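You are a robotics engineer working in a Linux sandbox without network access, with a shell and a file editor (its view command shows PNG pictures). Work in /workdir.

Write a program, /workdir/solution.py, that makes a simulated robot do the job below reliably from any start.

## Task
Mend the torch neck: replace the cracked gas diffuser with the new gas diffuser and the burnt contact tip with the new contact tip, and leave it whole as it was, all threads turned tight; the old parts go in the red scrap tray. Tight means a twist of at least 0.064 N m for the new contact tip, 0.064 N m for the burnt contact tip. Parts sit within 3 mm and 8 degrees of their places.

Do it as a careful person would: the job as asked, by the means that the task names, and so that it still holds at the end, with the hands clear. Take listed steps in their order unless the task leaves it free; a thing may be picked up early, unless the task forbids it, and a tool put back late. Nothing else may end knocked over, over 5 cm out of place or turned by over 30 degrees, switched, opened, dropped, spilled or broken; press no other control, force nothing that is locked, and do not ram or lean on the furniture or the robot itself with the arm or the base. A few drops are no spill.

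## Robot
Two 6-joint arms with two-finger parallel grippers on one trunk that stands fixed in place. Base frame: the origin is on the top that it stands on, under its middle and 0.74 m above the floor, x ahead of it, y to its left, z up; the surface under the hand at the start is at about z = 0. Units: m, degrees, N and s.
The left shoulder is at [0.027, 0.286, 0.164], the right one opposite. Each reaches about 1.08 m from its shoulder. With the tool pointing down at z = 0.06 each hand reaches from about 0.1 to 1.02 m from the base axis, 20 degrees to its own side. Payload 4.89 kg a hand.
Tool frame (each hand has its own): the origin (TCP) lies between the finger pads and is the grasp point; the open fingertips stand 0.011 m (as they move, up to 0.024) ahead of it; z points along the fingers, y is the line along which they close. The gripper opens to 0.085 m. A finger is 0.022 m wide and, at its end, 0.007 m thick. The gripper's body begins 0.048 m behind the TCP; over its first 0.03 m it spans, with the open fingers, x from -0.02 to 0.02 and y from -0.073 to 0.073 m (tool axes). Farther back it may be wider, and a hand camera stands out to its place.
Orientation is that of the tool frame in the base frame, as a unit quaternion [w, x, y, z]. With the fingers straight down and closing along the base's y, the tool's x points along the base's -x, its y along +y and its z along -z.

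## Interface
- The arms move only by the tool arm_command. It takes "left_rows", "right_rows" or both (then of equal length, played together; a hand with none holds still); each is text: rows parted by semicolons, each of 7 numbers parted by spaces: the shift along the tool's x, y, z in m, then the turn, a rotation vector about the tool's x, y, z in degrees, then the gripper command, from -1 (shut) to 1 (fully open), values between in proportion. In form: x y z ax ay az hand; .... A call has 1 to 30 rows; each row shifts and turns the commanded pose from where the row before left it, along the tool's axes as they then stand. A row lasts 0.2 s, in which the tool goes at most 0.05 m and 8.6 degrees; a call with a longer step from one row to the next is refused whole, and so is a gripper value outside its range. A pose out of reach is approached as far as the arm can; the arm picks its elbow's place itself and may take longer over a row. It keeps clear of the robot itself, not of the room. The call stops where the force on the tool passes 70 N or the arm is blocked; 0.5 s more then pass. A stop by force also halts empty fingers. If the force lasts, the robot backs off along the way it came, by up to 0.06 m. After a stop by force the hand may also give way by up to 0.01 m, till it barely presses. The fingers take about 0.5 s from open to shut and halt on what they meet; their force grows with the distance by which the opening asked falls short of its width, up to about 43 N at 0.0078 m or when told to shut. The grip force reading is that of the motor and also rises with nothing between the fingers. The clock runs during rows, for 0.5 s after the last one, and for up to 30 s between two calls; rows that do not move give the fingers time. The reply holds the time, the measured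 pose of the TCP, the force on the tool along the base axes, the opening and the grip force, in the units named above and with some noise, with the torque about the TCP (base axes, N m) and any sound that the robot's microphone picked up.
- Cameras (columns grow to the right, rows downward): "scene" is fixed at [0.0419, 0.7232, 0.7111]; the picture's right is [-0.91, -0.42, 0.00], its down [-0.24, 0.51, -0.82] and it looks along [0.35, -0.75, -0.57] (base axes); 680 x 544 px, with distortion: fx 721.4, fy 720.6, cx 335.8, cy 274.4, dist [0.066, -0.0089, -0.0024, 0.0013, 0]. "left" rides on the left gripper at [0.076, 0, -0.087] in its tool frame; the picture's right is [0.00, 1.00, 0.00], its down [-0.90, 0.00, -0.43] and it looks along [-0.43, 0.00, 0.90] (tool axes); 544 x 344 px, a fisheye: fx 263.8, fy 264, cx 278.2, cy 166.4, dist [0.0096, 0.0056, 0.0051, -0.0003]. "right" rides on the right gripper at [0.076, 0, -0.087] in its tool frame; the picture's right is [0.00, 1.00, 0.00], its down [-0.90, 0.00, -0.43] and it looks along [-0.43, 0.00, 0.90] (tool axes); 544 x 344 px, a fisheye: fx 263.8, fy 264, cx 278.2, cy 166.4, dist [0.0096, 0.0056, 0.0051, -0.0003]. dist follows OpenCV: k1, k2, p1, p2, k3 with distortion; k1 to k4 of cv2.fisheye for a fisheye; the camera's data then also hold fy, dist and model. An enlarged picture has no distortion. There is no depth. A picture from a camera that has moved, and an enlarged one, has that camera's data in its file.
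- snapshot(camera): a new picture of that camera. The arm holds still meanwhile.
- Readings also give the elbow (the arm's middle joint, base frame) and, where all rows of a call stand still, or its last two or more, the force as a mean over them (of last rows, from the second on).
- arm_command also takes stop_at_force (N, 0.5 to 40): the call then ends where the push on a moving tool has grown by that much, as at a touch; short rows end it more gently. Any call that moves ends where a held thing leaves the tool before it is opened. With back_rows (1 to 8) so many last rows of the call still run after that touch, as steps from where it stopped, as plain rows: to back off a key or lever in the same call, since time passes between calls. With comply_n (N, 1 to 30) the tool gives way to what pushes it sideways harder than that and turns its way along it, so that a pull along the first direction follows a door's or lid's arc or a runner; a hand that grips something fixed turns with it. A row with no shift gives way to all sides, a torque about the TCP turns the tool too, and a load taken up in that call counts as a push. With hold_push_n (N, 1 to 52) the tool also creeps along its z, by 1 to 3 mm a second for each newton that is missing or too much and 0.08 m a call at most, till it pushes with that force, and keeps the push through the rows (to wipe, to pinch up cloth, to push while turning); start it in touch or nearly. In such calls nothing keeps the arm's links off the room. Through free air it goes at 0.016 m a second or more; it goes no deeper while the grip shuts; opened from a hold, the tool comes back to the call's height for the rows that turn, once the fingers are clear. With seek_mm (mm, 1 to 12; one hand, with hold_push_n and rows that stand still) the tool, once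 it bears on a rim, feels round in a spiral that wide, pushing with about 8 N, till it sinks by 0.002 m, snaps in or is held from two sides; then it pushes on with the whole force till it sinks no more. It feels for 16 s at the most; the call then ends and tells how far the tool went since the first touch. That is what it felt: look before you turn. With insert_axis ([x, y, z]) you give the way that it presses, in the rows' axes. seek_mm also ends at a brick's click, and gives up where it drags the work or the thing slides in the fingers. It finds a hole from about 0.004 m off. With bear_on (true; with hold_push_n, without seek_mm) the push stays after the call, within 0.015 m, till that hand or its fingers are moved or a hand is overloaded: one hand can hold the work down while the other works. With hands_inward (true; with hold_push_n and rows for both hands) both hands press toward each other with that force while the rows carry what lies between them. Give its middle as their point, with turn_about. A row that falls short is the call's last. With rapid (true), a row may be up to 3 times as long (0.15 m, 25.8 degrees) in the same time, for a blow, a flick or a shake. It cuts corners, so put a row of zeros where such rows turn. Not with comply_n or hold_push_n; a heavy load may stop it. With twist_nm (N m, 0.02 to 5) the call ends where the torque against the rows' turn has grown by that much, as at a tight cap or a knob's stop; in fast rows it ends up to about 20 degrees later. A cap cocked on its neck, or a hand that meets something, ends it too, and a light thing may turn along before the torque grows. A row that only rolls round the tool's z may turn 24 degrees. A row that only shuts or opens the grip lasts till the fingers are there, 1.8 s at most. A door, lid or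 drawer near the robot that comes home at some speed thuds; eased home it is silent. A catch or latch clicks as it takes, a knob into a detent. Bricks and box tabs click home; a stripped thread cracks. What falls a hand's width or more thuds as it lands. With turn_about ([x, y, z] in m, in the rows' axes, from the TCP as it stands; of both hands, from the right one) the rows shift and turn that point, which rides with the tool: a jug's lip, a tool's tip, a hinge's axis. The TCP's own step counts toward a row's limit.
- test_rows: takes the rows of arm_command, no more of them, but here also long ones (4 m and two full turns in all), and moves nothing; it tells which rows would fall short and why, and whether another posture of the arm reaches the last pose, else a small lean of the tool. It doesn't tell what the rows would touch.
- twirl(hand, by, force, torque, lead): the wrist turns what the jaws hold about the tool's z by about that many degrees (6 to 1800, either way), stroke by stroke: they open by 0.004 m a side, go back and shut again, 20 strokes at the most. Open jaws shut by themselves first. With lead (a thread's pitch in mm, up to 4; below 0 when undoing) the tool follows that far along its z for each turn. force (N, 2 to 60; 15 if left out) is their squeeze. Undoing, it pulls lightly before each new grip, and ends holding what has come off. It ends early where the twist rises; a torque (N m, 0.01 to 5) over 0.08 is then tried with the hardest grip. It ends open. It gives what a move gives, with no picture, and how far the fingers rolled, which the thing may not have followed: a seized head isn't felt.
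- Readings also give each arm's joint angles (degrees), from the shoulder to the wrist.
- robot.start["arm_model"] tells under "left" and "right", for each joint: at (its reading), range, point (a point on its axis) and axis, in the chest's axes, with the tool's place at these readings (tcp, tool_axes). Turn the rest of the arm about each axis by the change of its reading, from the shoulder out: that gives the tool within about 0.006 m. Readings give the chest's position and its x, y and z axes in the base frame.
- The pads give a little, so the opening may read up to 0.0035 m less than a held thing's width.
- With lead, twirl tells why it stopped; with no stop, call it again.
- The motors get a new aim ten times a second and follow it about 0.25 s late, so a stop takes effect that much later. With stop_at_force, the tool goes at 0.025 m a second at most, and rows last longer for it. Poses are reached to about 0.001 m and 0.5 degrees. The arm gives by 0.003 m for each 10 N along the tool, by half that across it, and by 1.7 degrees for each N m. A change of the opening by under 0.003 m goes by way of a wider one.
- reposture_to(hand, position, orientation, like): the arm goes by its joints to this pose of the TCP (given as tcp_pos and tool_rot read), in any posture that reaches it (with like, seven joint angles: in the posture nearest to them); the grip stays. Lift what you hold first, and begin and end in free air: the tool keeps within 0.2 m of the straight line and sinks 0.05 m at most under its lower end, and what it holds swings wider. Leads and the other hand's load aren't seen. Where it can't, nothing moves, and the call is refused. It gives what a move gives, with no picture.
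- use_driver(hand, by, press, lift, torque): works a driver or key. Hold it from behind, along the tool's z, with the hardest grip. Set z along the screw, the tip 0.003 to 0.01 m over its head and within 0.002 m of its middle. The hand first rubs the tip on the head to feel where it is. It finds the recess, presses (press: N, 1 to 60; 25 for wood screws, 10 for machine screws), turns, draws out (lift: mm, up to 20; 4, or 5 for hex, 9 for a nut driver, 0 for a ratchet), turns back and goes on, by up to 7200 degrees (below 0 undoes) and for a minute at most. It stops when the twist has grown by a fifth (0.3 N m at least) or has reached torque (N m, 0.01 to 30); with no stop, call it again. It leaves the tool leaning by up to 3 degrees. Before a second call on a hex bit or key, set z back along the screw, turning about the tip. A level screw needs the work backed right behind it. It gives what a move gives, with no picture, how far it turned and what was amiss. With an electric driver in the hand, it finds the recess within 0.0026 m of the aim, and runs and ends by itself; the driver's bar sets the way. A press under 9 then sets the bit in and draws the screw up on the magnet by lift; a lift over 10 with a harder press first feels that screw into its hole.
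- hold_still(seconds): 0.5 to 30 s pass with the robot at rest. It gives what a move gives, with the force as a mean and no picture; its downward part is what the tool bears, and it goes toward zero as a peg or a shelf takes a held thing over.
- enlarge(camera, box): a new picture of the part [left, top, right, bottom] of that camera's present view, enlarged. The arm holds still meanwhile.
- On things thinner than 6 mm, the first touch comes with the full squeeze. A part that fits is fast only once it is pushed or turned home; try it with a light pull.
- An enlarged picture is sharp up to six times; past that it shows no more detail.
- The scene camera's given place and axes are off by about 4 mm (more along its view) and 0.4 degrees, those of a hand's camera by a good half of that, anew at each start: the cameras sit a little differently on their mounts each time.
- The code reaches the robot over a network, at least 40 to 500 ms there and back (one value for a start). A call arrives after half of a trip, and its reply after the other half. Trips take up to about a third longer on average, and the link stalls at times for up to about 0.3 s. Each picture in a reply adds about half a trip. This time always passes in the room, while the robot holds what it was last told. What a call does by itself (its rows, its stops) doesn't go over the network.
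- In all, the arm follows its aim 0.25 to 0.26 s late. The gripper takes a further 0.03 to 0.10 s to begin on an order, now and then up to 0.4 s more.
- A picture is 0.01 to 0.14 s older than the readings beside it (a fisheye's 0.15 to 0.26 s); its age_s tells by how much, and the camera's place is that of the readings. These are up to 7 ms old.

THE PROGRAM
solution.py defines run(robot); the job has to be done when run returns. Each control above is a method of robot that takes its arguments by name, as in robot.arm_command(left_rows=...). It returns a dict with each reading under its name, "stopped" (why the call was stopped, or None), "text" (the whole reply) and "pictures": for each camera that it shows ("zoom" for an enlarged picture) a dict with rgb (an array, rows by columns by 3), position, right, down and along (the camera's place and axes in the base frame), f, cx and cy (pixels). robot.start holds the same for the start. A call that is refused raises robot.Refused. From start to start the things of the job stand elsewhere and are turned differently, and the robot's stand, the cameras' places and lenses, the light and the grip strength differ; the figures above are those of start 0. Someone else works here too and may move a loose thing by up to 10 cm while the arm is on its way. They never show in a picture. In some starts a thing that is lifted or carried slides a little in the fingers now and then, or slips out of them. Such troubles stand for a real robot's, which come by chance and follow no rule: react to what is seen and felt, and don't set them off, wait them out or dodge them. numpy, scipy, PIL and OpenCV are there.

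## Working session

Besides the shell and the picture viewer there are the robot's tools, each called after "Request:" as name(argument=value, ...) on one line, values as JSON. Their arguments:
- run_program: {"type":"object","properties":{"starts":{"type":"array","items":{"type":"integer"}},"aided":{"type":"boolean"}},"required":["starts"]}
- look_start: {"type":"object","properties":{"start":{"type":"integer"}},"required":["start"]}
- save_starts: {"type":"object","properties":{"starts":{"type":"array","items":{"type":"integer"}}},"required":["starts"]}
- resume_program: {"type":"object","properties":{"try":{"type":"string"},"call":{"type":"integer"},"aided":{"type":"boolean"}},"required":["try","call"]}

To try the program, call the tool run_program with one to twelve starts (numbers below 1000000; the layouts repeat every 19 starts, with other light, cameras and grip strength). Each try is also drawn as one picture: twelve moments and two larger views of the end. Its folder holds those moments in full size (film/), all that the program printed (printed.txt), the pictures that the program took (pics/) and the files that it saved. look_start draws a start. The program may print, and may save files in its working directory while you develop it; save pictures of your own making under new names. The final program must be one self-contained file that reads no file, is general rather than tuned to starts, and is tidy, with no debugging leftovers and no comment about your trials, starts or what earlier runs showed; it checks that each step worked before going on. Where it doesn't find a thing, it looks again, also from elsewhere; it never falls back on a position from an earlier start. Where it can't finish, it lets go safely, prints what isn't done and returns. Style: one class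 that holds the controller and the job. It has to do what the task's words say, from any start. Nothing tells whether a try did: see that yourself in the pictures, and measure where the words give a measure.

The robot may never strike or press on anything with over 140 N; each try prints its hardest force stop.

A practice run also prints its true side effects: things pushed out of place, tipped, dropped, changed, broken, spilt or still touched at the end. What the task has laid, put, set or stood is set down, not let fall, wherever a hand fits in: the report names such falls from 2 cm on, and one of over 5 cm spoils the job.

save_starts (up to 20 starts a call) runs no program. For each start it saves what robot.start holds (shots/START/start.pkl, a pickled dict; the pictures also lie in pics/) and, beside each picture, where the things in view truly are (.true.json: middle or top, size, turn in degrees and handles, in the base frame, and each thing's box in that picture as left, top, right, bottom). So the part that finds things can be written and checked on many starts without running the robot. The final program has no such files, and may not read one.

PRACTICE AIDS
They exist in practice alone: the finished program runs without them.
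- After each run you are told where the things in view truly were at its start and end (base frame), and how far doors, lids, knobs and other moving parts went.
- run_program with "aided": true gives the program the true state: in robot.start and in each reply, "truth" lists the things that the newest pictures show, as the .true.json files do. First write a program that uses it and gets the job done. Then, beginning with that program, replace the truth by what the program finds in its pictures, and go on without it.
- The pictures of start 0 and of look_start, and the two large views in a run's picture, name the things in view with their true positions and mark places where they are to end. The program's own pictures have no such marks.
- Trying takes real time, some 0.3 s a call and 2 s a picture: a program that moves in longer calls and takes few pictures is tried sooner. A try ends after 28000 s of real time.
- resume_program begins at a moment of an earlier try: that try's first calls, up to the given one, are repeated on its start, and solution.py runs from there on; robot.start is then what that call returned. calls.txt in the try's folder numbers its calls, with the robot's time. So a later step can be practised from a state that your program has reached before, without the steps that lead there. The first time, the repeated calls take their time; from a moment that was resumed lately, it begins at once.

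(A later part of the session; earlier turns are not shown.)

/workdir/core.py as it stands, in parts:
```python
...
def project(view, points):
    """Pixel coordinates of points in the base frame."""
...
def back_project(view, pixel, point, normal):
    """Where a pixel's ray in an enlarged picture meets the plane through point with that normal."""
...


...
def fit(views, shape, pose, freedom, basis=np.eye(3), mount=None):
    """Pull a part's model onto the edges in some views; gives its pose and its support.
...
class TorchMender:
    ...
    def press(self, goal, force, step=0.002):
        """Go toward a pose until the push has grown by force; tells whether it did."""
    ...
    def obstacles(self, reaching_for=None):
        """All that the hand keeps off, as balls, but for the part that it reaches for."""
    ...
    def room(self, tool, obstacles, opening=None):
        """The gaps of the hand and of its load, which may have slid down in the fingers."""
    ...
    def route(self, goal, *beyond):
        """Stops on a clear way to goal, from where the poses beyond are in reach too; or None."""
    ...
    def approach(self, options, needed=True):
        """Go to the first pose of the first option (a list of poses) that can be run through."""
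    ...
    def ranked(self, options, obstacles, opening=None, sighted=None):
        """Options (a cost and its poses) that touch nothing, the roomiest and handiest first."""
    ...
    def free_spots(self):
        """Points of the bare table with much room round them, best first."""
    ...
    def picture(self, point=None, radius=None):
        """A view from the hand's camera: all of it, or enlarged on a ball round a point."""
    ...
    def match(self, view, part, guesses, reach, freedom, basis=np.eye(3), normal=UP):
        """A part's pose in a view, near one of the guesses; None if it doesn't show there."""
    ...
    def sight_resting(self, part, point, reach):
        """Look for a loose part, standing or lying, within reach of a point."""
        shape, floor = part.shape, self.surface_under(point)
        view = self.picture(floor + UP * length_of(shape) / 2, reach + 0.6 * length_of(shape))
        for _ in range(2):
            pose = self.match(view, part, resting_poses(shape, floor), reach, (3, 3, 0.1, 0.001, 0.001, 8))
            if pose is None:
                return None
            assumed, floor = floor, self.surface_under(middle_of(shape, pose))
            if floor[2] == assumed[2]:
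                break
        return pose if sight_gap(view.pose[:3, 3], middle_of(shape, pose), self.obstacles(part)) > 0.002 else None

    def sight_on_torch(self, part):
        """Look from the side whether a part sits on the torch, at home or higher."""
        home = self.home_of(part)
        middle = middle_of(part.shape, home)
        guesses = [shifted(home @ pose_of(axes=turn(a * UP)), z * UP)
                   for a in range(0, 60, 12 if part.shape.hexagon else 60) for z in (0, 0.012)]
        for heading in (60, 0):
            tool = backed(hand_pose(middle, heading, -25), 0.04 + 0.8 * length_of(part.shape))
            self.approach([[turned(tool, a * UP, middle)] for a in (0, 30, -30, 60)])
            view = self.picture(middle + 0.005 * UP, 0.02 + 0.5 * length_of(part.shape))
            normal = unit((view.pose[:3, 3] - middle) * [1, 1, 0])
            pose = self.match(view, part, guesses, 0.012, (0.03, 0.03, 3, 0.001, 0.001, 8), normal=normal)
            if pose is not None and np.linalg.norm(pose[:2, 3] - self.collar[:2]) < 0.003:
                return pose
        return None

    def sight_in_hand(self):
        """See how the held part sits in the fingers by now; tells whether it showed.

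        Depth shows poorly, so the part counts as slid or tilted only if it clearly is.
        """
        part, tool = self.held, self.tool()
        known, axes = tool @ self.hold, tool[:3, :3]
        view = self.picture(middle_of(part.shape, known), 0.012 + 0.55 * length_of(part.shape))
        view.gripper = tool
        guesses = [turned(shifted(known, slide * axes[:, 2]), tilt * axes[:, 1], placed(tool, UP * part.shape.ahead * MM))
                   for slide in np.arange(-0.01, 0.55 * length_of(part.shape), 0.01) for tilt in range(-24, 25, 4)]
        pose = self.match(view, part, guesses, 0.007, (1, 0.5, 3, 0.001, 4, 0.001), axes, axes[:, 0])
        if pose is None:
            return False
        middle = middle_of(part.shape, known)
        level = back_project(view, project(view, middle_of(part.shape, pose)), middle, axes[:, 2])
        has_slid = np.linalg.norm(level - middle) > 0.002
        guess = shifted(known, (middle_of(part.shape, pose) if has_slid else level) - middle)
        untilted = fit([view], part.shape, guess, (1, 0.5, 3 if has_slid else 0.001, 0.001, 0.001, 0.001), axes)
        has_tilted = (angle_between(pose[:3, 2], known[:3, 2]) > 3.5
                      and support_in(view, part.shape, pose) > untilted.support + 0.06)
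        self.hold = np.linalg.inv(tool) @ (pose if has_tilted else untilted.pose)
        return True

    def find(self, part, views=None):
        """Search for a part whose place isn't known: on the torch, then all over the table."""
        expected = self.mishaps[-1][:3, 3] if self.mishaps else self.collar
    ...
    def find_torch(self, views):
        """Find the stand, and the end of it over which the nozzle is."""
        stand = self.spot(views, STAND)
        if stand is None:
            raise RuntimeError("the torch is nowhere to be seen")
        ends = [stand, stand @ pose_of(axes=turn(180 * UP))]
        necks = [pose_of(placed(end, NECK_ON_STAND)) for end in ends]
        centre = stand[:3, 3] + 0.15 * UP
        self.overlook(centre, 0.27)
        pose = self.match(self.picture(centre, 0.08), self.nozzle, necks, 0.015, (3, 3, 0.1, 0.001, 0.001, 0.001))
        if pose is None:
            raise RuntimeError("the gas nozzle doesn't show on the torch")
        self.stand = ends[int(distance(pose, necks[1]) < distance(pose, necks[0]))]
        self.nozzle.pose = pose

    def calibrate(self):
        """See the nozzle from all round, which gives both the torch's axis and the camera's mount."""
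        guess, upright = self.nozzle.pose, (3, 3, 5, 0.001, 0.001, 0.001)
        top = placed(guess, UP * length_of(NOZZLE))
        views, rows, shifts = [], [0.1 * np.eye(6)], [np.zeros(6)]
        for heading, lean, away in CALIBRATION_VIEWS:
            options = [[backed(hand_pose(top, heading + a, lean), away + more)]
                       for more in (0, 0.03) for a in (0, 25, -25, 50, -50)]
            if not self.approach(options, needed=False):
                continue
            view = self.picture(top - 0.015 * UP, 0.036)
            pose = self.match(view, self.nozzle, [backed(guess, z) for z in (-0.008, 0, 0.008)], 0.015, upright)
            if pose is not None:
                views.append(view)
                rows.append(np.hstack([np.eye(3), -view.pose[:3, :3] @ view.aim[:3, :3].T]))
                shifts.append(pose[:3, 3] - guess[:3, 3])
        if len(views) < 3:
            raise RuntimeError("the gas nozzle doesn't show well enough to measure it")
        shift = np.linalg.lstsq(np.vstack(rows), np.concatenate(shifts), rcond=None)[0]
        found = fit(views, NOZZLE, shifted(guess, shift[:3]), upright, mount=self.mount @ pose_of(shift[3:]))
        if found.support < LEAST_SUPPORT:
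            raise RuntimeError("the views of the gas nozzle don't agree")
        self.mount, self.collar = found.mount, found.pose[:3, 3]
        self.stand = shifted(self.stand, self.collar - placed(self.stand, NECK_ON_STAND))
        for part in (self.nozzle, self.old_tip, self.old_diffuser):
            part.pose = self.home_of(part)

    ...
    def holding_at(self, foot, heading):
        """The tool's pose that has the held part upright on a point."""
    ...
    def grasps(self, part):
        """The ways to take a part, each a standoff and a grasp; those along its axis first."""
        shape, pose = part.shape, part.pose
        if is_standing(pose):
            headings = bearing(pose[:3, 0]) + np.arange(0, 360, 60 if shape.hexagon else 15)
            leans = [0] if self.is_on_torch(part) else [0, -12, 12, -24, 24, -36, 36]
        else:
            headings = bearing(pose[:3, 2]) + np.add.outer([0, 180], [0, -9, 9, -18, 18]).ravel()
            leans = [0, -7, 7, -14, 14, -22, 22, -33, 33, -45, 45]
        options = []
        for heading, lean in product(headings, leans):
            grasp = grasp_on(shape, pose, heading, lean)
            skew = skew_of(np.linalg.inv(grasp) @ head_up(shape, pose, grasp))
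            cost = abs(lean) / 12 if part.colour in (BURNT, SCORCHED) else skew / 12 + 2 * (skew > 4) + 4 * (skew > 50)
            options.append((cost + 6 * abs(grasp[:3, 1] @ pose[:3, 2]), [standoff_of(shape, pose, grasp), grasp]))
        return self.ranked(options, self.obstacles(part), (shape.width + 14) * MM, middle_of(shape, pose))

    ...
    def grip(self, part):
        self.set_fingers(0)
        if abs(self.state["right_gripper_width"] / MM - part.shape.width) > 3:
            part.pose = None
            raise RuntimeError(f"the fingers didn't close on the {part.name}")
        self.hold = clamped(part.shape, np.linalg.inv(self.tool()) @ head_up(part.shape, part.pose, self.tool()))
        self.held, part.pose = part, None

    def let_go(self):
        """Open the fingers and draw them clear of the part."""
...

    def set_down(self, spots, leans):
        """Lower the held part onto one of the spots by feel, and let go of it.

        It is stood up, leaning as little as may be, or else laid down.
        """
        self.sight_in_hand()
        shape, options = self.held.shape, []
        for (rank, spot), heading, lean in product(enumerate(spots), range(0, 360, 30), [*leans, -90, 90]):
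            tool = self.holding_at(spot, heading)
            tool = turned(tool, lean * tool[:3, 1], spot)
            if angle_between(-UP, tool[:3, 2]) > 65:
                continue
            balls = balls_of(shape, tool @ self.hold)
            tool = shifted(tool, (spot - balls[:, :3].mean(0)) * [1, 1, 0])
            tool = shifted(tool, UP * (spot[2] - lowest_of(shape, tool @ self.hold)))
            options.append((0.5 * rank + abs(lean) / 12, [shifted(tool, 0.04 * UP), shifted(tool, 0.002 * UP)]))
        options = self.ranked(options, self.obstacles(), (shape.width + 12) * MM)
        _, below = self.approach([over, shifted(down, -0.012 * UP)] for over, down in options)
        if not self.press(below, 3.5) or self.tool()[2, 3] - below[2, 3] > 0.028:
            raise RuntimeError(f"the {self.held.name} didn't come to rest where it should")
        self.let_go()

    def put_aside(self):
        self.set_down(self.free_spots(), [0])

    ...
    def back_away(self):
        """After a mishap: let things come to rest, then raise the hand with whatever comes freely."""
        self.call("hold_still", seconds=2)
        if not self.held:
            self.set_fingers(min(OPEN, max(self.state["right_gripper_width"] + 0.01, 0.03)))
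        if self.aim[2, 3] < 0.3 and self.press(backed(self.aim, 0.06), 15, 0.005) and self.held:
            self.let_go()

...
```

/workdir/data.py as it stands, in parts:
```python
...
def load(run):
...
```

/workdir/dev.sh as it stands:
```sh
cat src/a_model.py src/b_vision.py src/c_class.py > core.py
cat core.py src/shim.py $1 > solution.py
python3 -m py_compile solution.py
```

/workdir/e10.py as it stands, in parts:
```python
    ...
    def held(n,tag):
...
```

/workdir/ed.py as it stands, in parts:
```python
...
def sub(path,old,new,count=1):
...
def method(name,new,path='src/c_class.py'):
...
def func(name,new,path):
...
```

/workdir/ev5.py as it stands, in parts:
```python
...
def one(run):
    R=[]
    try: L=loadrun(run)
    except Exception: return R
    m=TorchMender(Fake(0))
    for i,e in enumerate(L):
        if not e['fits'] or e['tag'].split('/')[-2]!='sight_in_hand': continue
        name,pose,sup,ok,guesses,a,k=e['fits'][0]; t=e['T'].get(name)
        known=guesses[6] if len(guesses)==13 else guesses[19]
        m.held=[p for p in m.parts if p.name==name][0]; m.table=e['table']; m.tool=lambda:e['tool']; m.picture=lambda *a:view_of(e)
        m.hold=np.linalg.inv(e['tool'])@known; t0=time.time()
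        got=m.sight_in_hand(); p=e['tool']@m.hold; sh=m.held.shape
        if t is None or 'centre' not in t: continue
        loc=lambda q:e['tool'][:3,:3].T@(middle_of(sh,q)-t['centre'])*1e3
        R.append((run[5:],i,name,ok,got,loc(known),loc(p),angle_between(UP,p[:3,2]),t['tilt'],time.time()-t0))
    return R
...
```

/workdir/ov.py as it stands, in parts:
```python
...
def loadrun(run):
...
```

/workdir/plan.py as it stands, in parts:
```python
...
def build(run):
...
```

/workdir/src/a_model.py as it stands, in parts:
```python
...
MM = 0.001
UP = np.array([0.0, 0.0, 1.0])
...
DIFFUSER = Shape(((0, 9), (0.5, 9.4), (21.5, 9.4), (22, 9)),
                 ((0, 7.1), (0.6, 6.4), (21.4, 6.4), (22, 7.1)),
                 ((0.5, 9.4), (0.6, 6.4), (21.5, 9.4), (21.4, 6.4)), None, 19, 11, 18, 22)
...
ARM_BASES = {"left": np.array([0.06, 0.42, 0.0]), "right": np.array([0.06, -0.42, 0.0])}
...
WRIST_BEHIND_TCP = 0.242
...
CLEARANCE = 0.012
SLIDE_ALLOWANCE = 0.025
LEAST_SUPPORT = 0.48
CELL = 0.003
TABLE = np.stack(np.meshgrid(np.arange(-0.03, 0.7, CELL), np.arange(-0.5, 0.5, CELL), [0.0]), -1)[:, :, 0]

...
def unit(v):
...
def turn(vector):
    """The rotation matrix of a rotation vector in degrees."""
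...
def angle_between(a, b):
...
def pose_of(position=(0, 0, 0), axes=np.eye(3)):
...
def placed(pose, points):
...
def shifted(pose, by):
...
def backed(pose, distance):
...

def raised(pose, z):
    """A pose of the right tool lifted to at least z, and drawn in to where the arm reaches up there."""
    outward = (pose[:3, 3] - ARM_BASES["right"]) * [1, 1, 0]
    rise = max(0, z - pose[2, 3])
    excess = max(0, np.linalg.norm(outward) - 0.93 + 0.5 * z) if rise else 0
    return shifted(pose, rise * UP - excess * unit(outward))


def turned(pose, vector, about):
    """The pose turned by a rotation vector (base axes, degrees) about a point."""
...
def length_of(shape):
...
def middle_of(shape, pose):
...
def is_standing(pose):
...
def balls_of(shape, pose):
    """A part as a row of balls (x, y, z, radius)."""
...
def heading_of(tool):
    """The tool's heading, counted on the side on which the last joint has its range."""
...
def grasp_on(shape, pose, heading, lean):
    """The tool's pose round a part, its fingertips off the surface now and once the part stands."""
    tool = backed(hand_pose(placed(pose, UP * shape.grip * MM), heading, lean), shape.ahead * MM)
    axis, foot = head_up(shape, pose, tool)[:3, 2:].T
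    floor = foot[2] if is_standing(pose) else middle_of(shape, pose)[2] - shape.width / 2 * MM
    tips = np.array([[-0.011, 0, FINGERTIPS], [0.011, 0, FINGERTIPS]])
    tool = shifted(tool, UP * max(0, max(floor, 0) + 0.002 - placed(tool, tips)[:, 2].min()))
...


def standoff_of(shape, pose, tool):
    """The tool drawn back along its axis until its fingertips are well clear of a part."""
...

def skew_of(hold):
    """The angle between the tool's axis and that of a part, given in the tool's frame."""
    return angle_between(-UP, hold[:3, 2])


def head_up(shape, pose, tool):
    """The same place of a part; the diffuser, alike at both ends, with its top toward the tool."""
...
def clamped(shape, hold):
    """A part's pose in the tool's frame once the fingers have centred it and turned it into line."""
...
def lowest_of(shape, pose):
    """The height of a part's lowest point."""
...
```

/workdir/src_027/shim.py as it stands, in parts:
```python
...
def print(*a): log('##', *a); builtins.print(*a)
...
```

View /workdir/runs/029_start238/film.png

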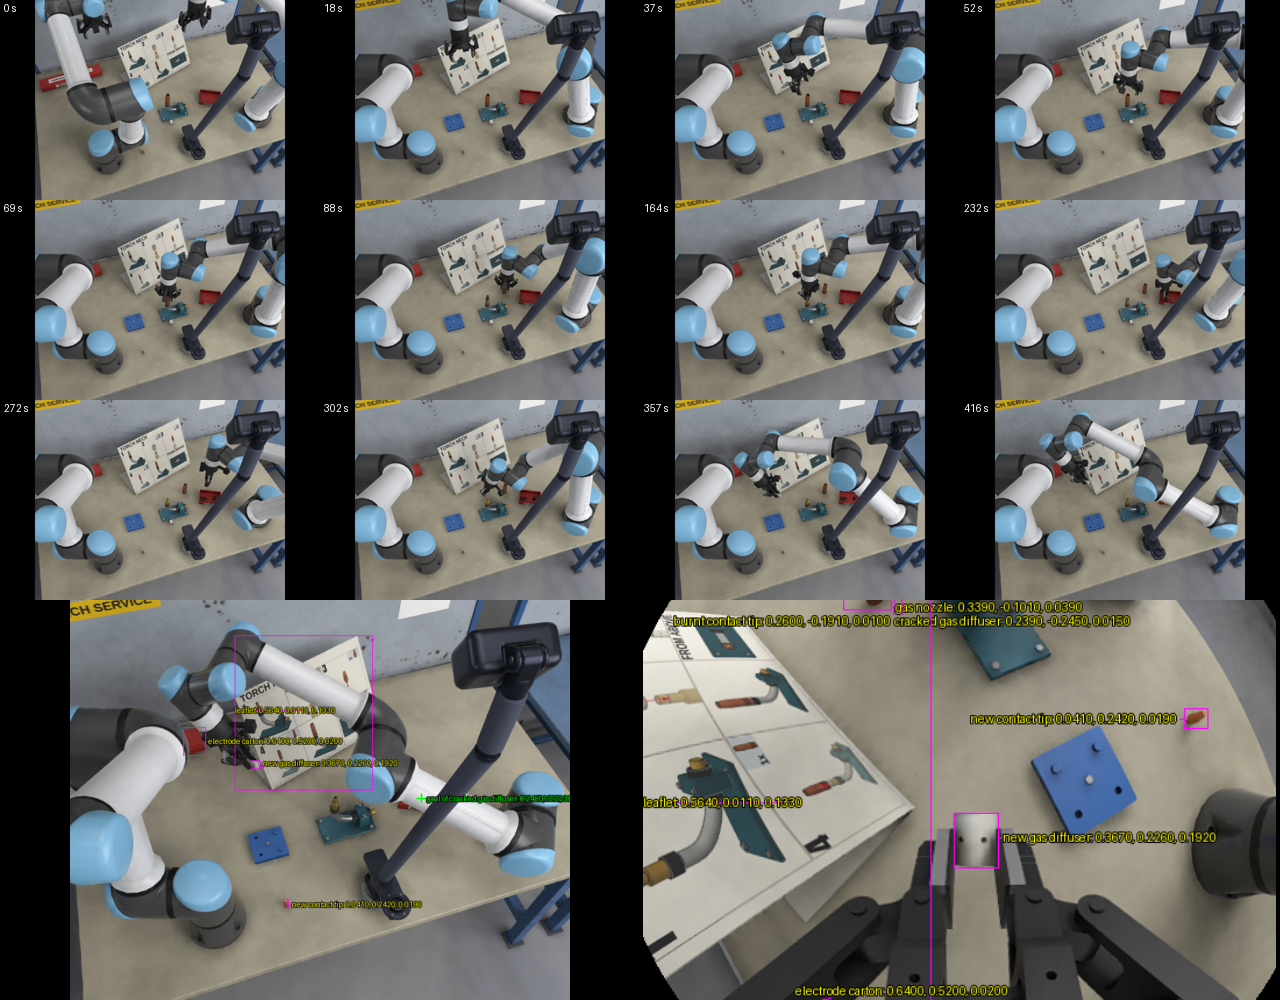

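```bash
cd /workdir; grep "test_rows" runs/029_start238/out.txt | cut -c1-200 | head -12; grep -c test_rows runs/029_start238/out.txt; grep -n "test_rows" runs/029_start238/calls.txt | tail -3 | cut -c1-300; grep SCAN runs/029_start238/out.txt | head -8; python3 - <<'E'
import pickle,numpy as np
s=pickle.load(open('shots/10/start.pkl','rb'))
print(s['arm_model']['right'])
E
```

```text
0
160:160 317.8 s test_rows
166:166 329.5 s test_rows
170:170 334.1 s test_rows
   SCAN (0.95, 0.1, -0.6) [249.0 -224.0] 64 0.62
   SCAN (-0.6, 0.6, -0.4) [228.0 241.0] 0 0.81
   SCAN (-0.02, 0.04, 0.45) [474.0 -14.0] 18 0.79
   SCAN (-0.4, 0.2, -0.35) [225.0 13.0] 0 0.85
NEWSCAN
   SCAN (0.95, 0.1, -0.6) [249.0 -224.0] 64 0.68
   SCAN (-0.6, 0.6, -0.4) [228.0 241.0] 0 0.79
   SCAN (-0.02, 0.04, 0.45) [477.0 -17.0] 18 0.80
{'at': [29.14, -5.78, 0.0, 82.56, 76.81, 89.99, 29.16], 'range': [[-170.0, 170.0], [-95.0, 112.0], [0.0, 0.0], [2.0, 164.0], [-66.0, 273.0], [-170.0, 170.0], [-175.0, 175.0]], 'point': [[0.06, -0.42, 0.0], [-0.0072, -0.2995, 0.0], [-0.0072, -0.2995, 0.0], [0.0192, -0.4347, 0.4229], [0.3525, -0.2489, 0.5125], [0.2907, -0.138, 0.5125], [0.3781, -0.0892, 0.4125]], 'axis': [[0.0, 0.0, 1.0], [-0.487, 0.8734, 0.0], [0.0, 0.0, 0.0], [-0.487, 0.8734, 0.0], [0.487, -0.8734, 0.0], [-0.8734, -0.487, -0.0005], [0.0004, 0.0003, -1.0]], 'slides': [False, False, False, False, False, False, False], 'tcp': [0.3781, -0.0892, 0.2705], 'tool_axes': [[-1.0, 0.0002, -0.0004], [0.0002, 1.0, 0.0003], [0.0004, 0.0003, -1.0]]}
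```

```bash
cd /workdir; sh dev.sh; cat > t10.py <<'E'
from plan import *
run='runs/029_start238'; m=build(run); L=loadrun(run)
m.new_diffuser.pose=None; m.nozzle.pose=pose_of([0.339,-0.101,0])
e=L[27]; m.tool=lambda:e['tool']; m.aim=e['tool']; m.held=m.new_diffuser; m.state=dict(m.state,right_gripper_width=0.0185)
m.hold=np.linalg.inv(e['tool'])@e['fits'][0][1]
print('hold',middle_of(DIFFUSER,m.hold)*1e3,skew_of(m.hold))
spots=m.free_spots(); print(np.array(spots)*1e3)
shape=DIFFUSER; ob=m.obstacles()
for spot in spots[:2]:
  for heading in range(0,360,60):
    for lean in (0,-90,90):
        tool = m.holding_at(spot, heading); tool = turned(tool, lean * tool[:3, 1], spot)
        if angle_between(-UP, tool[:3, 2]) > 65: continue
        balls = balls_of(shape, tool @ m.hold)
        tool = shifted(tool, (spot - balls[:, :3].mean(0)) * [1, 1, 0]); tool = shifted(tool, UP * (spot[2] - lowest_of(shape, tool @ m.hold)))
        print(heading,lean,'%.0f'%angle_between(-UP, tool[:3, 2]),m.room(shifted(tool,0.002*UP),ob,0.031)*1e3)
E
python3 t10.py; grep -l "skew [1-9][0-9]" runs/02[4-8]_*/out.txt | while read f; do echo $f; grep "HOLD" $f | grep "skew [1-9][0-9]" | cut -c1-100; done
```

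```text
hold [ 5.2  0.  19.2] 51.91403338781567
[[320.  140.    0.7]
 [340.   80.    0.7]
 [360.  300.    0.7]
 [340.  200.    0.7]]
0 0 52 [  5.1   8.3  19.9  18.7   5.4  33.6  -2.6  57.5 -23.2  -2.  -27. ]
0 90 38 [ -2.7   1.8  23.9  31.2  17.1 -19.9  71.6  -7.4 -47.1   1.7 -23.3]
60 0 52 [  5.1   8.3  24.1  28.9   9.6 -19.1 -19.9  26.6  -2.7  -2.  -27. ]
60 90 38 [ -2.7   1.8  23.9  18.1   5.9  25.7  76.3  41.3 -14.2   1.7 -23.3]
120 0 52 [  5.1   8.3  24.1  31.5  23.1  44.3  -2.6  90.8  31.8  -2.  -27. ]
120 90 38 [ -2.7   1.8  23.9  29.3  40.6  55.2  93.5  34.5  83.2   1.7 -23.3]
180 0 52 [  5.1   8.3  24.1  27.2   4.9 -37.6 -25.6  43.6 -53.2  -2.  -27.1]
180 90 38 [ -2.7   1.8  17.3  21.8   5.2  33.6  61.6  49.8  -5.9   1.7 -23.3]
240 0 52 [  5.1   8.3  24.1  15.9  -3.2  23.   -2.6  61.8 -57.7  -2.  -27. ]
240 90 38 [ -2.7   1.8  23.9  31.6  16.1 -19.1  51.6   1.9  14.5   1.7 -23.3]
300 0 52 [  5.1   8.3  24.1  26.9  32.7  39.5 -13.3  91.4  39.1  -2.  -27. ]
300 90 38 [ -2.7   1.8  23.9  32.7  25.7  51.4  87.5  49.8  65.5   1.7 -23.3]
0 0 52 [  5.1   8.3  24.1  30.1  -2.1 -26.4 -10.9  14.4 -12.2  -2.  -27. ]
0 90 38 [ -2.7   1.8  23.9  25.5  11.7 -18.1  70.9  -8.3 -46.8   1.7 -23.3]
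60 0 52 [  5.1   8.3  23.   17.8  -2.    5.8 -14.4  50.6  15.3  -2.  -27. ]
60 90 38 [ -2.7   1.8  23.9  17.4   6.1  -4.7  75.1   5.5  -5.    1.7 -23.3]
120 0 52 [  5.1   8.3  24.1  30.7  22.8  36.8  -2.6  90.4  48.   -2.  -27. ]
120 90 38 [ -2.7   1.8  21.2  27.7  29.6  60.7  74.9  44.2  56.9   1.7 -23.3]
180 0 52 [  5.1   8.3  24.1  21.9  -0.9 -36.5 -27.5  43.5 -49.8  -2.  -27.1]
180 90 38 [ -2.7   1.8  23.9  32.6   6.1 -26.4  40.3  -5.4  17.3   1.7 -23.3]
240 0 52 [  5.1   8.3  24.1  15.   -5.5 -14.3 -15.6  53.1 -48.4  -2.  -27. ]
240 90 38 [ -2.7   1.8  21.1  17.1  -0.7  25.   52.5  10.6  55.    1.7 -23.3]
300 0 52 [  5.1   8.3  23.   23.1  31.5  47.2 -10.2  80.2  70.   -2.  -27. ]
300 90 38 [ -2.7   1.8  23.9  32.   25.7  48.6  81.1  49.8  67.4   1.7 -23.3]
runs/024_start194/out.txt
   HOLD new gas diffuser True [3.0 -0.0 21.5] -> [2.5 -0.2 21.5] skew 36.1
runs/025_start198/out.txt
   HOLD new contact tip True [-0.5 0.0 15.1] -> [-0.8 0.1 15.1] skew 12.0
runs/025_start200/out.txt
   HOLD new gas diffuser True [-5.1 0.0 20.7] -> [-5.7 0.1 20.7] skew 76.0
   HOLD new gas diffuser True [4.0 -0.0 22.9] -> [3.0 0.5 21.8] skew 62.9
   HOLD new gas diffuser True [4.4 0.0 22.0] -> [3.6 0.4 20.6] skew 62.8
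   HOLD new gas diffuser True [4.5 -0.0 22.1] -> [3.4 0.3 20.7] skew 62.8
   HOLD new gas diffuser True [4.3 0.0 22.3] -> [5.9 0.1 19.1] skew 61.4
   HOLD new gas diffuser True [4.9 0.0 22.1] -> [6.7 0.1 18.5] skew 61.8
   HOLD new gas diffuser True [3.9 0.0 22.3] -> [3.7 -0.0 21.6] skew 63.1
   HOLD new gas diffuser True [-0.2 -0.0 23.9] -> [-0.4 -0.6 28.7] skew 30.3
runs/025_start201/out.txt
   HOLD new contact tip True [-0.8 -0.0 14.8] -> [-1.0 -0.1 14.8] skew 12.1
   HOLD new contact tip True [-1.3 -0.0 14.3] -> [-3.0 -0.1 14.3] skew 11.9
   HOLD new contact tip True [-1.2 0.0 14.0] -> [-2.4 -0.1 14.0] skew 12.4
   HOLD new contact tip True [-0.2 0.0 14.7] -> [-0.9 -0.2 14.7] skew 12.2
   HOLD new contact tip True [-1.1 0.0 14.5] -> [-1.5 -0.8 14.5] skew 12.3
   HOLD new contact tip True [-1.0 0.0 14.5] -> [-0.9 0.5 14.5] skew 12.2
   HOLD new contact tip True [-1.2 -0.0 14.7] -> [-1.6 0.1 14.7] skew 12.3
   HOLD new contact tip True [-0.9 -0.0 14.1] -> [-2.1 0.3 14.1] skew 12.1
   HOLD new contact tip True [-1.2 0.0 14.8] -> [-1.8 0.4 14.8] skew 12.3
   HOLD new contact tip True [-1.0 0.0 15.0] -> [-1.6 0.4 15.0] skew 12.1
   HOLD new contact tip True [-0.4 -0.0 14.8] -> [-0.9 0.0 14.8] skew 12.3
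   HOLD new contact tip True [-1.2 0.0 14.9] -> [-2.3 0.2 14.9] skew 12.1
   HOLD new contact tip True [-0.9 0.0 15.3] -> [-1.6 -0.1 15.3] skew 12.1
   HOLD new contact tip True [-1.1 -0.0 14.2] -> [-1.9 -0.1 14.2] skew 12.1
   HOLD new contact tip True [-1.0 0.0 14.6] -> [-1.4 -0.3 14.6] skew 12.1
   HOLD new contact tip True [-1.2 -0.0 14.8] -> [-1.5 0.4 14.8] skew 12.1
   HOLD new contact tip True [-1.7 0.0 14.5] -> [-1.2 -0.2 14.5] skew 12.0
   HOLD new contact tip True [-1.4 0.0 14.6] -> [-1.6 -0.3 14.6] skew 12.0
   HOLD new contact tip True [-0.8 -0.0 14.4] -> [-1.1 -0.3 14.4] skew 12.0
   HOLD new contact tip True [-1.7 -0.0 14.0] -> [-2.2 0.2 14.0] skew 11.9
   HOLD new contact tip True [-0.5 -0.0 14.6] -> [-0.5 -0.0 18.0] skew 12.0
   HOLD new contact tip True [-0.5 -0.0 14.2] -> [-1.6 -0.1 14.2] skew 12.0
   HOLD new contact tip True [-1.6 -0.0 14.7] -> [-2.2 -0.1 14.7] skew 12.0
   HOLD new contact tip True [-0.8 0.0 15.1] -> [-1.1 -0.3 15.1] skew 12.0
runs/026_start200/out.txt
   HOLD new gas diffuser True [-4.7 -0.0 19.6] -> [-6.3 -0.2 19.6] skew 76.2
   HOLD new gas diffuser True [-0.2 -0.0 24.1] -> [-0.7 0.7 24.1] skew 45.0
   HOLD new contact tip True [-7.0 -0.0 20.6] -> [-7.5 -0.8 20.6] skew 44.8
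runs/026_start201/out.txt
   HOLD new gas diffuser True [0.7 0.0 24.7] -> [2.5 0.1 23.5] skew 48.9
   HOLD new gas diffuser True [-1.6 -0.0 20.3] -> [-1.7 -0.1 20.3] skew 23.9
   HOLD new gas diffuser True [-0.1 0.0 24.7] -> [2.2 -0.8 24.7] skew 44.8
   HOLD new gas diffuser True [1.0 0.0 18.8] -> [1.0 0.5 18.8] skew 12.2
runs/027_start222/out.txt
   HOLD gas nozzle True [-1.1 0.0 17.1] -> [-1.2 -0.6 17.1] skew 56.6
runs/028_start232/out.txt
   HOLD new gas diffuser True [2.8 0.0 21.3] -> [2.4 0.4 21.3] skew 35.7
```

```bash
cd /workdir; cat > p8.py <<'E'
from ed import *
method('sight_in_hand','''
    def sight_in_hand(self):
        """See how the held part sits in the fingers by now; tells whether it showed.

        Depth shows poorly, so the part counts as slid or tilted only if it clearly is.
        """
        shape, tool = self.held.shape, self.tool()
        known, axes, pads = tool @ self.hold, tool[:3, :3], placed(tool, UP * shape.ahead * MM)
        middle = middle_of(shape, known)
        view = self.picture(middle, 0.012 + 0.55 * length_of(shape))
        view.gripper = tool
        guesses = [turned(shifted(known, slide * axes[:, 2]), tilt * axes[:, 1], pads)
                   for slide in np.arange(-0.01, 0.55 * length_of(shape), 0.01) for tilt in range(-24, 25, 4)]
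        seen = self.match(view, self.held, guesses, 0.007, (1, 0.5, 3, FIXED, 4, FIXED), axes, axes[:, 0])
        if seen is None:
            return False
        level = back_project(view, project(view, middle_of(shape, seen)), middle, axes[:, 2])
        has_slid = np.linalg.norm(level - middle) > 0.002
        centre, depth = (middle_of(shape, seen), 3) if has_slid else (level, FIXED)
        straight, tilted = (
            fit([view], shape, shifted(pose, centre - middle_of(shape, pose)), (1, 0.5, depth, FIXED, tilt, FIXED), axes)
            for pose, tilt in ((known, FIXED), (seen, 4)))
        has_tilted = angle_between(tilted.pose[:3, 2], known[:3, 2]) > 3.5 and tilted.support > straight.support + 0.06
        self.hold = np.linalg.inv(tool) @ (tilted if has_tilted else straight).pose
        return True
''')
sub(A,"LEAST_SUPPORT = 0.48\n","LEAST_SUPPORT = 0.48\nFIXED = 0.001\n")
s=open(C).read()
for a,b in [("(3, 3, 0.1, 0.001, 0.001, 8)","(3, 3, 0.1, FIXED, FIXED, 8)"),("(0.03, 0.03, 3, 0.001, 0.001, 8)","(0.03, 0.03, 3, FIXED, FIXED, 8)"),("(3, 3, 0.1, 0.001, 0.001, 0.001)","(3, 3, 0.1, FIXED, FIXED, FIXED)"),("(3, 3, 5, 0.001, 0.001, 0.001)","(3, 3, 5, FIXED, FIXED, FIXED)")]:
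    assert a in s; s=s.replace(a,b)
open(C,'w').write(s)
func('raised','''
def raised(pose, z):
    """A pose of the right tool lifted to at least z, and drawn in to where the arm reaches up there."""
    rise = max(0, z - pose[2, 3])
    wrist = backed(pose, WRIST_BEHIND_TCP)[:3, 3] + rise * UP - ARM_BASES["right"]
    excess = max(0, np.hypot(*wrist[:2]) + 0.5 * wrist[2] - 1.05) if rise else 0
    return shifted(pose, rise * UP - excess * unit(wrist * [1, 1, 0]))
''',A)
func('skew_of','''
def skew_of(hold):
    """The angle between the tool's axis and that of a part, given in the tool's frame."""
    return angle_between(-UP, hold[:3, 2])
''',A)
func('head_up','''
def hold_on(shape, pose, tool):
    """A part's pose in the tool's frame; the diffuser, alike at both ends, has its top toward the tool."""
    hold = np.linalg.inv(tool) @ pose
    if shape is DIFFUSER and hold[2, 2] > 0:
        return hold @ pose_of(UP * length_of(shape), turn([180, 0, 0]))
    return hold
''',A)
sub(A,"axis, foot = head_up(shape, pose, tool)[:3, 2:].T","axis, foot = (tool @ hold_on(shape, pose, tool))[:3, 2:].T")
sub(C,"skew = skew_of(np.linalg.inv(grasp) @ head_up(shape, pose, grasp))","skew = skew_of(hold_on(shape, pose, grasp))")
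sub(C,"clamped(part.shape, np.linalg.inv(self.tool()) @ head_up(part.shape, part.pose, self.tool()))","clamped(part.shape, hold_on(part.shape, part.pose, self.tool()))")
method('set_down','''
    def placings(self, spots, leans):
        """The ways to put the held part on one of the spots, each from a standoff to just past the touch.

        It is stood up, leaning as little as may be. Failing that it is laid down, at best where
        there is room for a slanted grasp, by which it can then be stood up.
        """
        shape, options = self.held.shape, []
        for (rank, spot), heading, lean in product(enumerate(spots), range(0, 360, 30), [*leans, -90, 90]):
            tool = self.holding_at(spot, heading)
            tool = turned(tool, lean * tool[:3, 1], spot)
            if angle_between(-UP, tool[:3, 2]) > 65:
                continue
            tool = shifted(tool, (spot - middle_of(shape, tool @ self.hold)) * [1, 1, 0])
            tool = shifted(tool, UP * (spot[2] - lowest_of(shape, tool @ self.hold)))
            rest, cost = tool @ self.hold, 0.5 * rank + abs(lean) / 12
            over = shifted(tool, (CLEARANCE + SLIDE_ALLOWANCE) * UP)
            if is_standing(rest):
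                options.append((cost, [over, shifted(tool, 0.002 * UP)]))
                continue
            poses = [over, shifted(tool, 0.008 * UP)]
            grasps = [grasp_on(shape, rest, heading, slant) for slant in (-45, 45)]
            options += [(cost + 6, poses)] + [(cost, [*poses, standoff_of(shape, rest, grasp), grasp])
                                              for grasp in grasps if skew_of(hold_on(shape, rest, grasp)) < 50]
        return [[over, shifted(down, -0.016 * UP), *later]
                for over, down, *later in self.ranked(options, self.obstacles(), (shape.width + 14) * MM)]

    def set_down(self, spots, leans=(0,)):
        """Lower the held part onto one of the spots by feel, and let go of it."""
        self.sight_in_hand()
        below = self.approach(self.placings(spots, leans))[1]
        if not self.press(below, 3.5) or self.tool()[2, 3] - below[2, 3] > 0.028:
            raise RuntimeError(f"the {self.held.name} didn't come to rest where it should")
        self.let_go()
''')
sub(C,"self.set_down(self.free_spots(), [0])","self.set_down(self.free_spots())")
sub(C,'''        if self.aim[2, 3] < 0.3 and self.press(backed(self.aim, 0.06), 15, 0.005) and self.held:
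''','''        clear = raised(backed(self.aim, 0.04), self.aim[2, 3] + 0.06)
        if self.aim[2, 3] < 0.25 and self.press(clear, 15, 0.005) and self.held:
''')
E
python3 p8.py; sh dev.sh; sed -i 's/known=guesses\[6\] if len(guesses)==13 else guesses\[19\]/known=guesses[6] if len(guesses)==13 else guesses[19]/' ev5.py; python3 ev5.py 'runs/02[5-9]_*' | grep -v "burnt contact tip . *False False\|True False\|False False" | cut -c1-110
```

```text
025_start200 20 new gas diffuser True True [ 1.5 -0.5  0.2] [-0.3 -0.2  0.2] 85 90
025_start200 23 new gas diffuser True True [ 1.5 -0.1  0.3] [-0.2 -0.1  0.3] 85 90
025_start200 26 new gas diffuser True True [2.  0.4 0.8] [ 0.9  0.7 -0.5] 85 90
025_start200 29 new gas diffuser True True [1.7 0.1 0.1] [0.8 0.4 0.1] 85 90
025_start200 32 new gas diffuser True True [ 1.1  0.2 -0.9] [ 0.2  0.5 -0.9] 85 90
025_start200 35 new gas diffuser True True [ 1.3  0.3 -0. ] [ 0.6  0.3 -0. ] 85 90
025_start200 38 new gas diffuser True True [ 1.6 -0.9 -2.8] [ 1.4 -1.4 -2.8] 90 89
026_start201 33 new gas diffuser True True [-0.6 -0.  -1.5] [ 0.4  0.  -1.5] 95 90
026_start207 36 new contact tip True True [-0.7 -0.2 -5.7] [ 0.7 -0.6 -0.8] 0 1
027_start209 11 gas nozzle True True [-1.   0.2 -0.8] [-2.7 -0.  -0.8] 0 0
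027_start209 17 new gas diffuser True True [ 0.9  0.4 -6.7] [-0.3 -0.7 -2.3] 0 0
027_start209 26 gas nozzle True True [ 1.4 -0.  -3.4] [ 0.6 -0.9 -3.4] 6 6
027_start212 17 new gas diffuser True True [-2.2 -0.5 -5.1] [ 0.9  0.  -0.5] 0 0
027_start212 20 new contact tip True True [-3.4  0.2 -1.3] [-1.9  0.7 -0.2] 0 0
027_start212 23 gas nozzle True True [-0.4  0.3 -4.6] [ 0.4  0.  -1.5] 0 0
027_start215 11 gas nozzle True True [ -0.1  -0.1 -12.1] [-0.4  0.4 -0.6] 0 0
027_start218 17 new gas diffuser True True [ 1.5 -0.6 -6.1] [ 0.7 -0.6 -0.4] 6 6
027_start221 17 new gas diffuser True True [-1.9  0.1 -6.3] [ 0.7  0.5 -1.3] 0 0
027_start221 23 gas nozzle False True [ 1.   0.4 -6.1] [ 2.7  0.6 -3.4] 0 0
027_start221 24 gas nozzle True True [ 1.1  0.1 -5.9] [ 2.7  0.6 -3.5] 0 0
027_start222 11 gas nozzle True True [ -0.2   0.3 -11.7] [-0.1  1.5 -0.9] 0 1
027_start222 24 gas nozzle False True [ -8.6  -0.4 -31.1] [-0.9 -0.9 -1.2] 11 10
027_start222 25 gas nozzle False True [ -8.7  -0.4 -31.1] [-1.1 -0.8 -1.2] 10 10
027_start226 17 new gas diffuser True True [-0.7 -0.5  1.7] [-2.  -0.9  1.7] 11 7
027_start226 23 new contact tip True True [ 1.4  0.5 -6.5] [-0.6  1.1 -0.9] 0 0
028_start228 25 gas nozzle True True [-1.4 -0.2 -4.5] [-0.8 -0.1 -1.6] 0 0
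028_start231 25 gas nozzle True True [ 0.2  0.3 -3. ] [ 1.   0.3 -3. ] 0 0
028_start235 13 burnt contact tip True True [-1.  -0.1 -2.9] [-0.8 -0.3 -2.9] 15 15
028_start235 25 gas nozzle True True [-1.  -0.3 -3.6] [-0.1  0.2 -3.6] 0 1
029_start238 24 new gas diffuser True True [ 0.5 -0.4 -1.3] [-1.  -0.6 -1.3] 85 90
029_start238 28 new gas diffuser True True [ 2.4 -0.3 -5.6] [ 2.7 -0.4 -5.6] 85 91
029_start238 29 new gas diffuser True True [ 2.3  0.2 -5.2] [ 2.4 -0.3 -5.2] 85 91
029_start238 30 new gas diffuser True True [ 2.7 -0.4 -4.8] [ 2.2 -0.  -4.8] 85 91
029_start238 31 new gas diffuser True True [ 1.4 -0.4 -5.7] [ 1.7 -0.4 -5.7] 84 91
029_start238 32 new gas diffuser True True [ 2.   0.3 -5.2] [ 1.8  0.2 -5.2] 84 92
029_start238 33 new gas diffuser True True [ 1.8  0.2 -5.2] [ 1.8  0.2 -5.2] 84 92
029_start238 34 new gas diffuser True True [ 1.5 -0.1 -5.2] [ 1.5  0.  -5.2] 84 92
029_start238 35 new gas diffuser True True [ 1.8 -0.2 -5.2] [ 2.  -0.1 -5.2] 84 92
029_start238 36 new gas diffuser True True [ 2.1 -0.  -4.6] [ 1.7  0.1 -4.6] 83 92
029_start238 37 new gas diffuser True True [ 1.7  0.4 -4.6] [ 1.8  0.2 -4.6] 83 93
029_start238 38 new gas diffuser True True [ 2.4  0.3 -5.1] [ 2.6  0.  -5.1] 83 93
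gas nozzle 88 [-0.6 -0.  -0.8] [1.  0.6 0.9] 1.5s
new gas diffuser 73 [-0.  -0.  -1.2] [1.2 0.5 1.8] 0.6s
cracked gas diffuser 15 [-0.4 -0.2 -0.4] [0.6 0.6 0.4] 0.5s
new contact tip 68 [-0.9  0.  -0.3] [0.8 0.5 0.6] 1.0s
burnt contact tip 10 [-0.5 -0.2 -0.9] [0.9 0.4 0.9] 0.8s
```

```bash
cd /workdir; cat > t10.py <<'E'
from plan import *
import time
run='runs/029_start238'; m=build(run); L=loadrun(run)
m.new_diffuser.pose=None; m.nozzle.pose=pose_of([0.339,-0.101,0])
for i in (21,24,27):
    e=L[i]; m.tool=lambda:e['tool']; m.aim=e['tool']; m.held=m.new_diffuser; m.state=dict(m.state,right_gripper_width=0.0185)
    m.hold=np.linalg.inv(e['tool'])@e['fits'][0][4][19]
    t0=time.time(); P=m.placings(m.free_spots(),(0,)); print('skew %.0f'%skew_of(m.hold),len(P),'%.1fs'%(time.time()-t0))
    for p in P[:4]: print('   ',len(p),p[1][:3,3]*1e3,['h%.0f l%.0f'%(heading_of(q),angle_between(-UP,q[:3,2])) for q in p[1::2]], m.route(*p) is not None)
E
python3 t10.py
```

```text
skew 76 53 2.4s
    4 [131.7 144.9  20.2] ['h-30 l14', 'h-30 l45'] True
    4 [355.3  28.4  20.2] ['h-60 l14', 'h-60 l45'] True
    4 [364.7  11.6  20.2] ['h120 l14', 'h120 l45'] True
    4 [360.1  29.7  20.2] ['h-90 l14', 'h-90 l45'] True
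skew 68 73 2.6s
    4 [360.   32.4  21.3] ['h90 l22', 'h90 l45'] True
    4 [353.8  30.8  21.3] ['h120 l22', 'h120 l45'] True
    4 [366.2   9.2  21.3] ['h-60 l22', 'h-60 l45'] True
    4 [360.    7.6  21.3] ['h-90 l22', 'h-90 l45'] True
skew 57 53 3.2s
    4 [320.  155.2  19.8] ['h90 l33', 'h90 l45'] True
    4 [312.4 153.2  19.8] ['h120 l33', 'h120 l45'] True
    4 [306.8 147.6  19.8] ['h150 l33', 'h150 l45'] True
    4 [312.4 153.2  19.8] ['h120 l33', 'h120 l45'] True
```

Request:
run_program(starts=[238,257,276,295], aided=true)

```text
start 238: the program ran to its end; ended at 598 s after 298 calls; force stops 0; side effects: none; picture: runs/030_start238/film.png
truly, at the start (base frame, m): new gas diffuser middle [0.165, 0.044, 0.009], turned -89.0 degrees; new contact tip middle [0.041, 0.242, 0.019], turned -141.0 degrees; gas nozzle middle [0.225, 0.05, 0.152], turned -90.0 degrees; burnt contact tip middle [0.225, 0.05, 0.169], turned -90.0 degrees; red scrap tray top [0.248, -0.223, 0.004], turned -116.0 degrees; leaflet middle [0.564, 0.011, 0.133], turned -72.0 degrees
truly, at the end (base frame, m): new gas diffuser middle [0.225, 0.05, 0.146], turned -153.0 degrees; new contact tip middle [0.225, 0.05, 0.169], turned 35.0 degrees; gas nozzle middle [0.225, 0.05, 0.151], turned -105.0 degrees; cracked gas diffuser middle [0.237, -0.248, 0.015], turned -94.0 degrees; burnt contact tip middle [0.257, -0.205, 0.023], turned -150.0 degrees; red scrap tray top [0.248, -0.223, 0.004], turned -116.0 degrees; red scrap tray middle [0.248, -0.223, 0.013], turned -116.0 degrees
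Trouble: the new gas diffuser isn't where it was
The torch neck is mended.
calls 298 pics 39 time 598.3 real 802

start 257: the program ran to its end; ended at 643 s after 293 calls; force stops 0; side effects: none; picture: runs/030_start257/film.png
truly, at the start (base frame, m): new gas diffuser middle [0.165, 0.044, 0.009], turned -89.0 degrees; new contact tip middle [0.041, 0.242, 0.019], turned -141.0 degrees; gas nozzle middle [0.225, 0.05, 0.152], turned -90.0 degrees; burnt contact tip middle [0.225, 0.05, 0.169], turned -90.0 degrees; red scrap tray top [0.248, -0.223, 0.004], turned -116.0 degrees; leaflet middle [0.564, 0.011, 0.133], turned -72.0 degrees
truly, at the end (base frame, m): new gas diffuser middle [0.225, 0.05, 0.146], turned -122.0 degrees; new contact tip middle [0.225, 0.05, 0.169], turned 35.0 degrees; gas nozzle middle [0.225, 0.05, 0.151], turned -101.0 degrees; cracked gas diffuser middle [0.236, -0.246, 0.015], turned -93.0 degrees; burnt contact tip middle [0.265, -0.193, 0.01], turned 143.0 degrees; red scrap tray top [0.248, -0.223, 0.004], turned -116.0 degrees; red scrap tray middle [0.248, -0.223, 0.013], turned -116.0 degrees
Trouble: the new gas diffuser isn't where it was
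The torch neck is mended.
calls 293 pics 39 time 642.5 real 835

start 276: the program ran to its end; ended at 454 s after 243 calls; force stops 0; side effects: none; picture: runs/030_start276/film.png
truly, at the start (base frame, m): new gas diffuser middle [0.165, 0.044, 0.009], turned -89.0 degrees; new contact tip middle [0.041, 0.242, 0.019], turned -141.0 degrees; gas nozzle middle [0.225, 0.05, 0.152], turned -90.0 degrees; burnt contact tip middle [0.225, 0.05, 0.169], turned -90.0 degrees; red scrap tray top [0.248, -0.223, 0.004], turned -116.0 degrees; leaflet middle [0.564, 0.011, 0.133], turned -72.0 degrees
truly, at the end (base frame, m): new gas diffuser middle [0.242, 0.035, 0.019], turned -122.0 degrees; new contact tip middle [0.041, 0.242, 0.019], turned -141.0 degrees; gas nozzle middle [0.34, -0.099, 0.039], turned -169.0 degrees; cracked gas diffuser middle [0.238, -0.246, 0.015], turned -99.0 degrees; burnt contact tip middle [0.259, -0.204, 0.023], turned -88.0 degrees; red scrap tray top [0.248, -0.223, 0.004], turned -116.0 degrees; red scrap tray middle [0.248, -0.223, 0.013], turned -116.0 degrees
Trouble: the gas nozzle slipped out of the fingers
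Trouble: the new gas diffuser slipped out of the fingers
Trouble: there is no clear way within reach
Trouble: there is no clear way within reach
Trouble: there is no clear way within reach
Trouble: there is no clear way within reach
Trouble: there is no clear way within reach
Not done: fit the new gas diffuser; screw the new contact tip in; put the gas nozzle back on
calls 243 pics 33 time 453.7 real 607

start 295: the program ran to its end; ended at 603 s after 260 calls; force stops 0; side effects: none; picture: runs/030_start295/film.png
truly, at the start (base frame, m): new gas diffuser middle [0.165, 0.044, 0.009], turned -89.0 degrees; new contact tip middle [0.041, 0.242, 0.019], turned -141.0 degrees; gas nozzle middle [0.225, 0.05, 0.152], turned -90.0 degrees; burnt contact tip middle [0.225, 0.05, 0.169], turned -90.0 degrees; red scrap tray top [0.248, -0.223, 0.004], turned -116.0 degrees; leaflet middle [0.564, 0.011, 0.133], turned -72.0 degrees
truly, at the end (base frame, m): new gas diffuser middle [0.225, 0.05, 0.146], turned -118.0 degrees; new contact tip middle [0.225, 0.05, 0.169], turned 35.0 degrees; gas nozzle middle [0.225, 0.05, 0.151], turned -95.0 degrees; cracked gas diffuser middle [0.238, -0.246, 0.015], turned -86.0 degrees; burnt contact tip middle [0.255, -0.184, 0.01], turned -169.0 degrees; red scrap tray top [0.248, -0.223, 0.004], turned -116.0 degrees; red scrap tray middle [0.248, -0.223, 0.013], turned -116.0 degrees
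The torch neck is mended.
calls 260 pics 31 time 602.7 real 769
```

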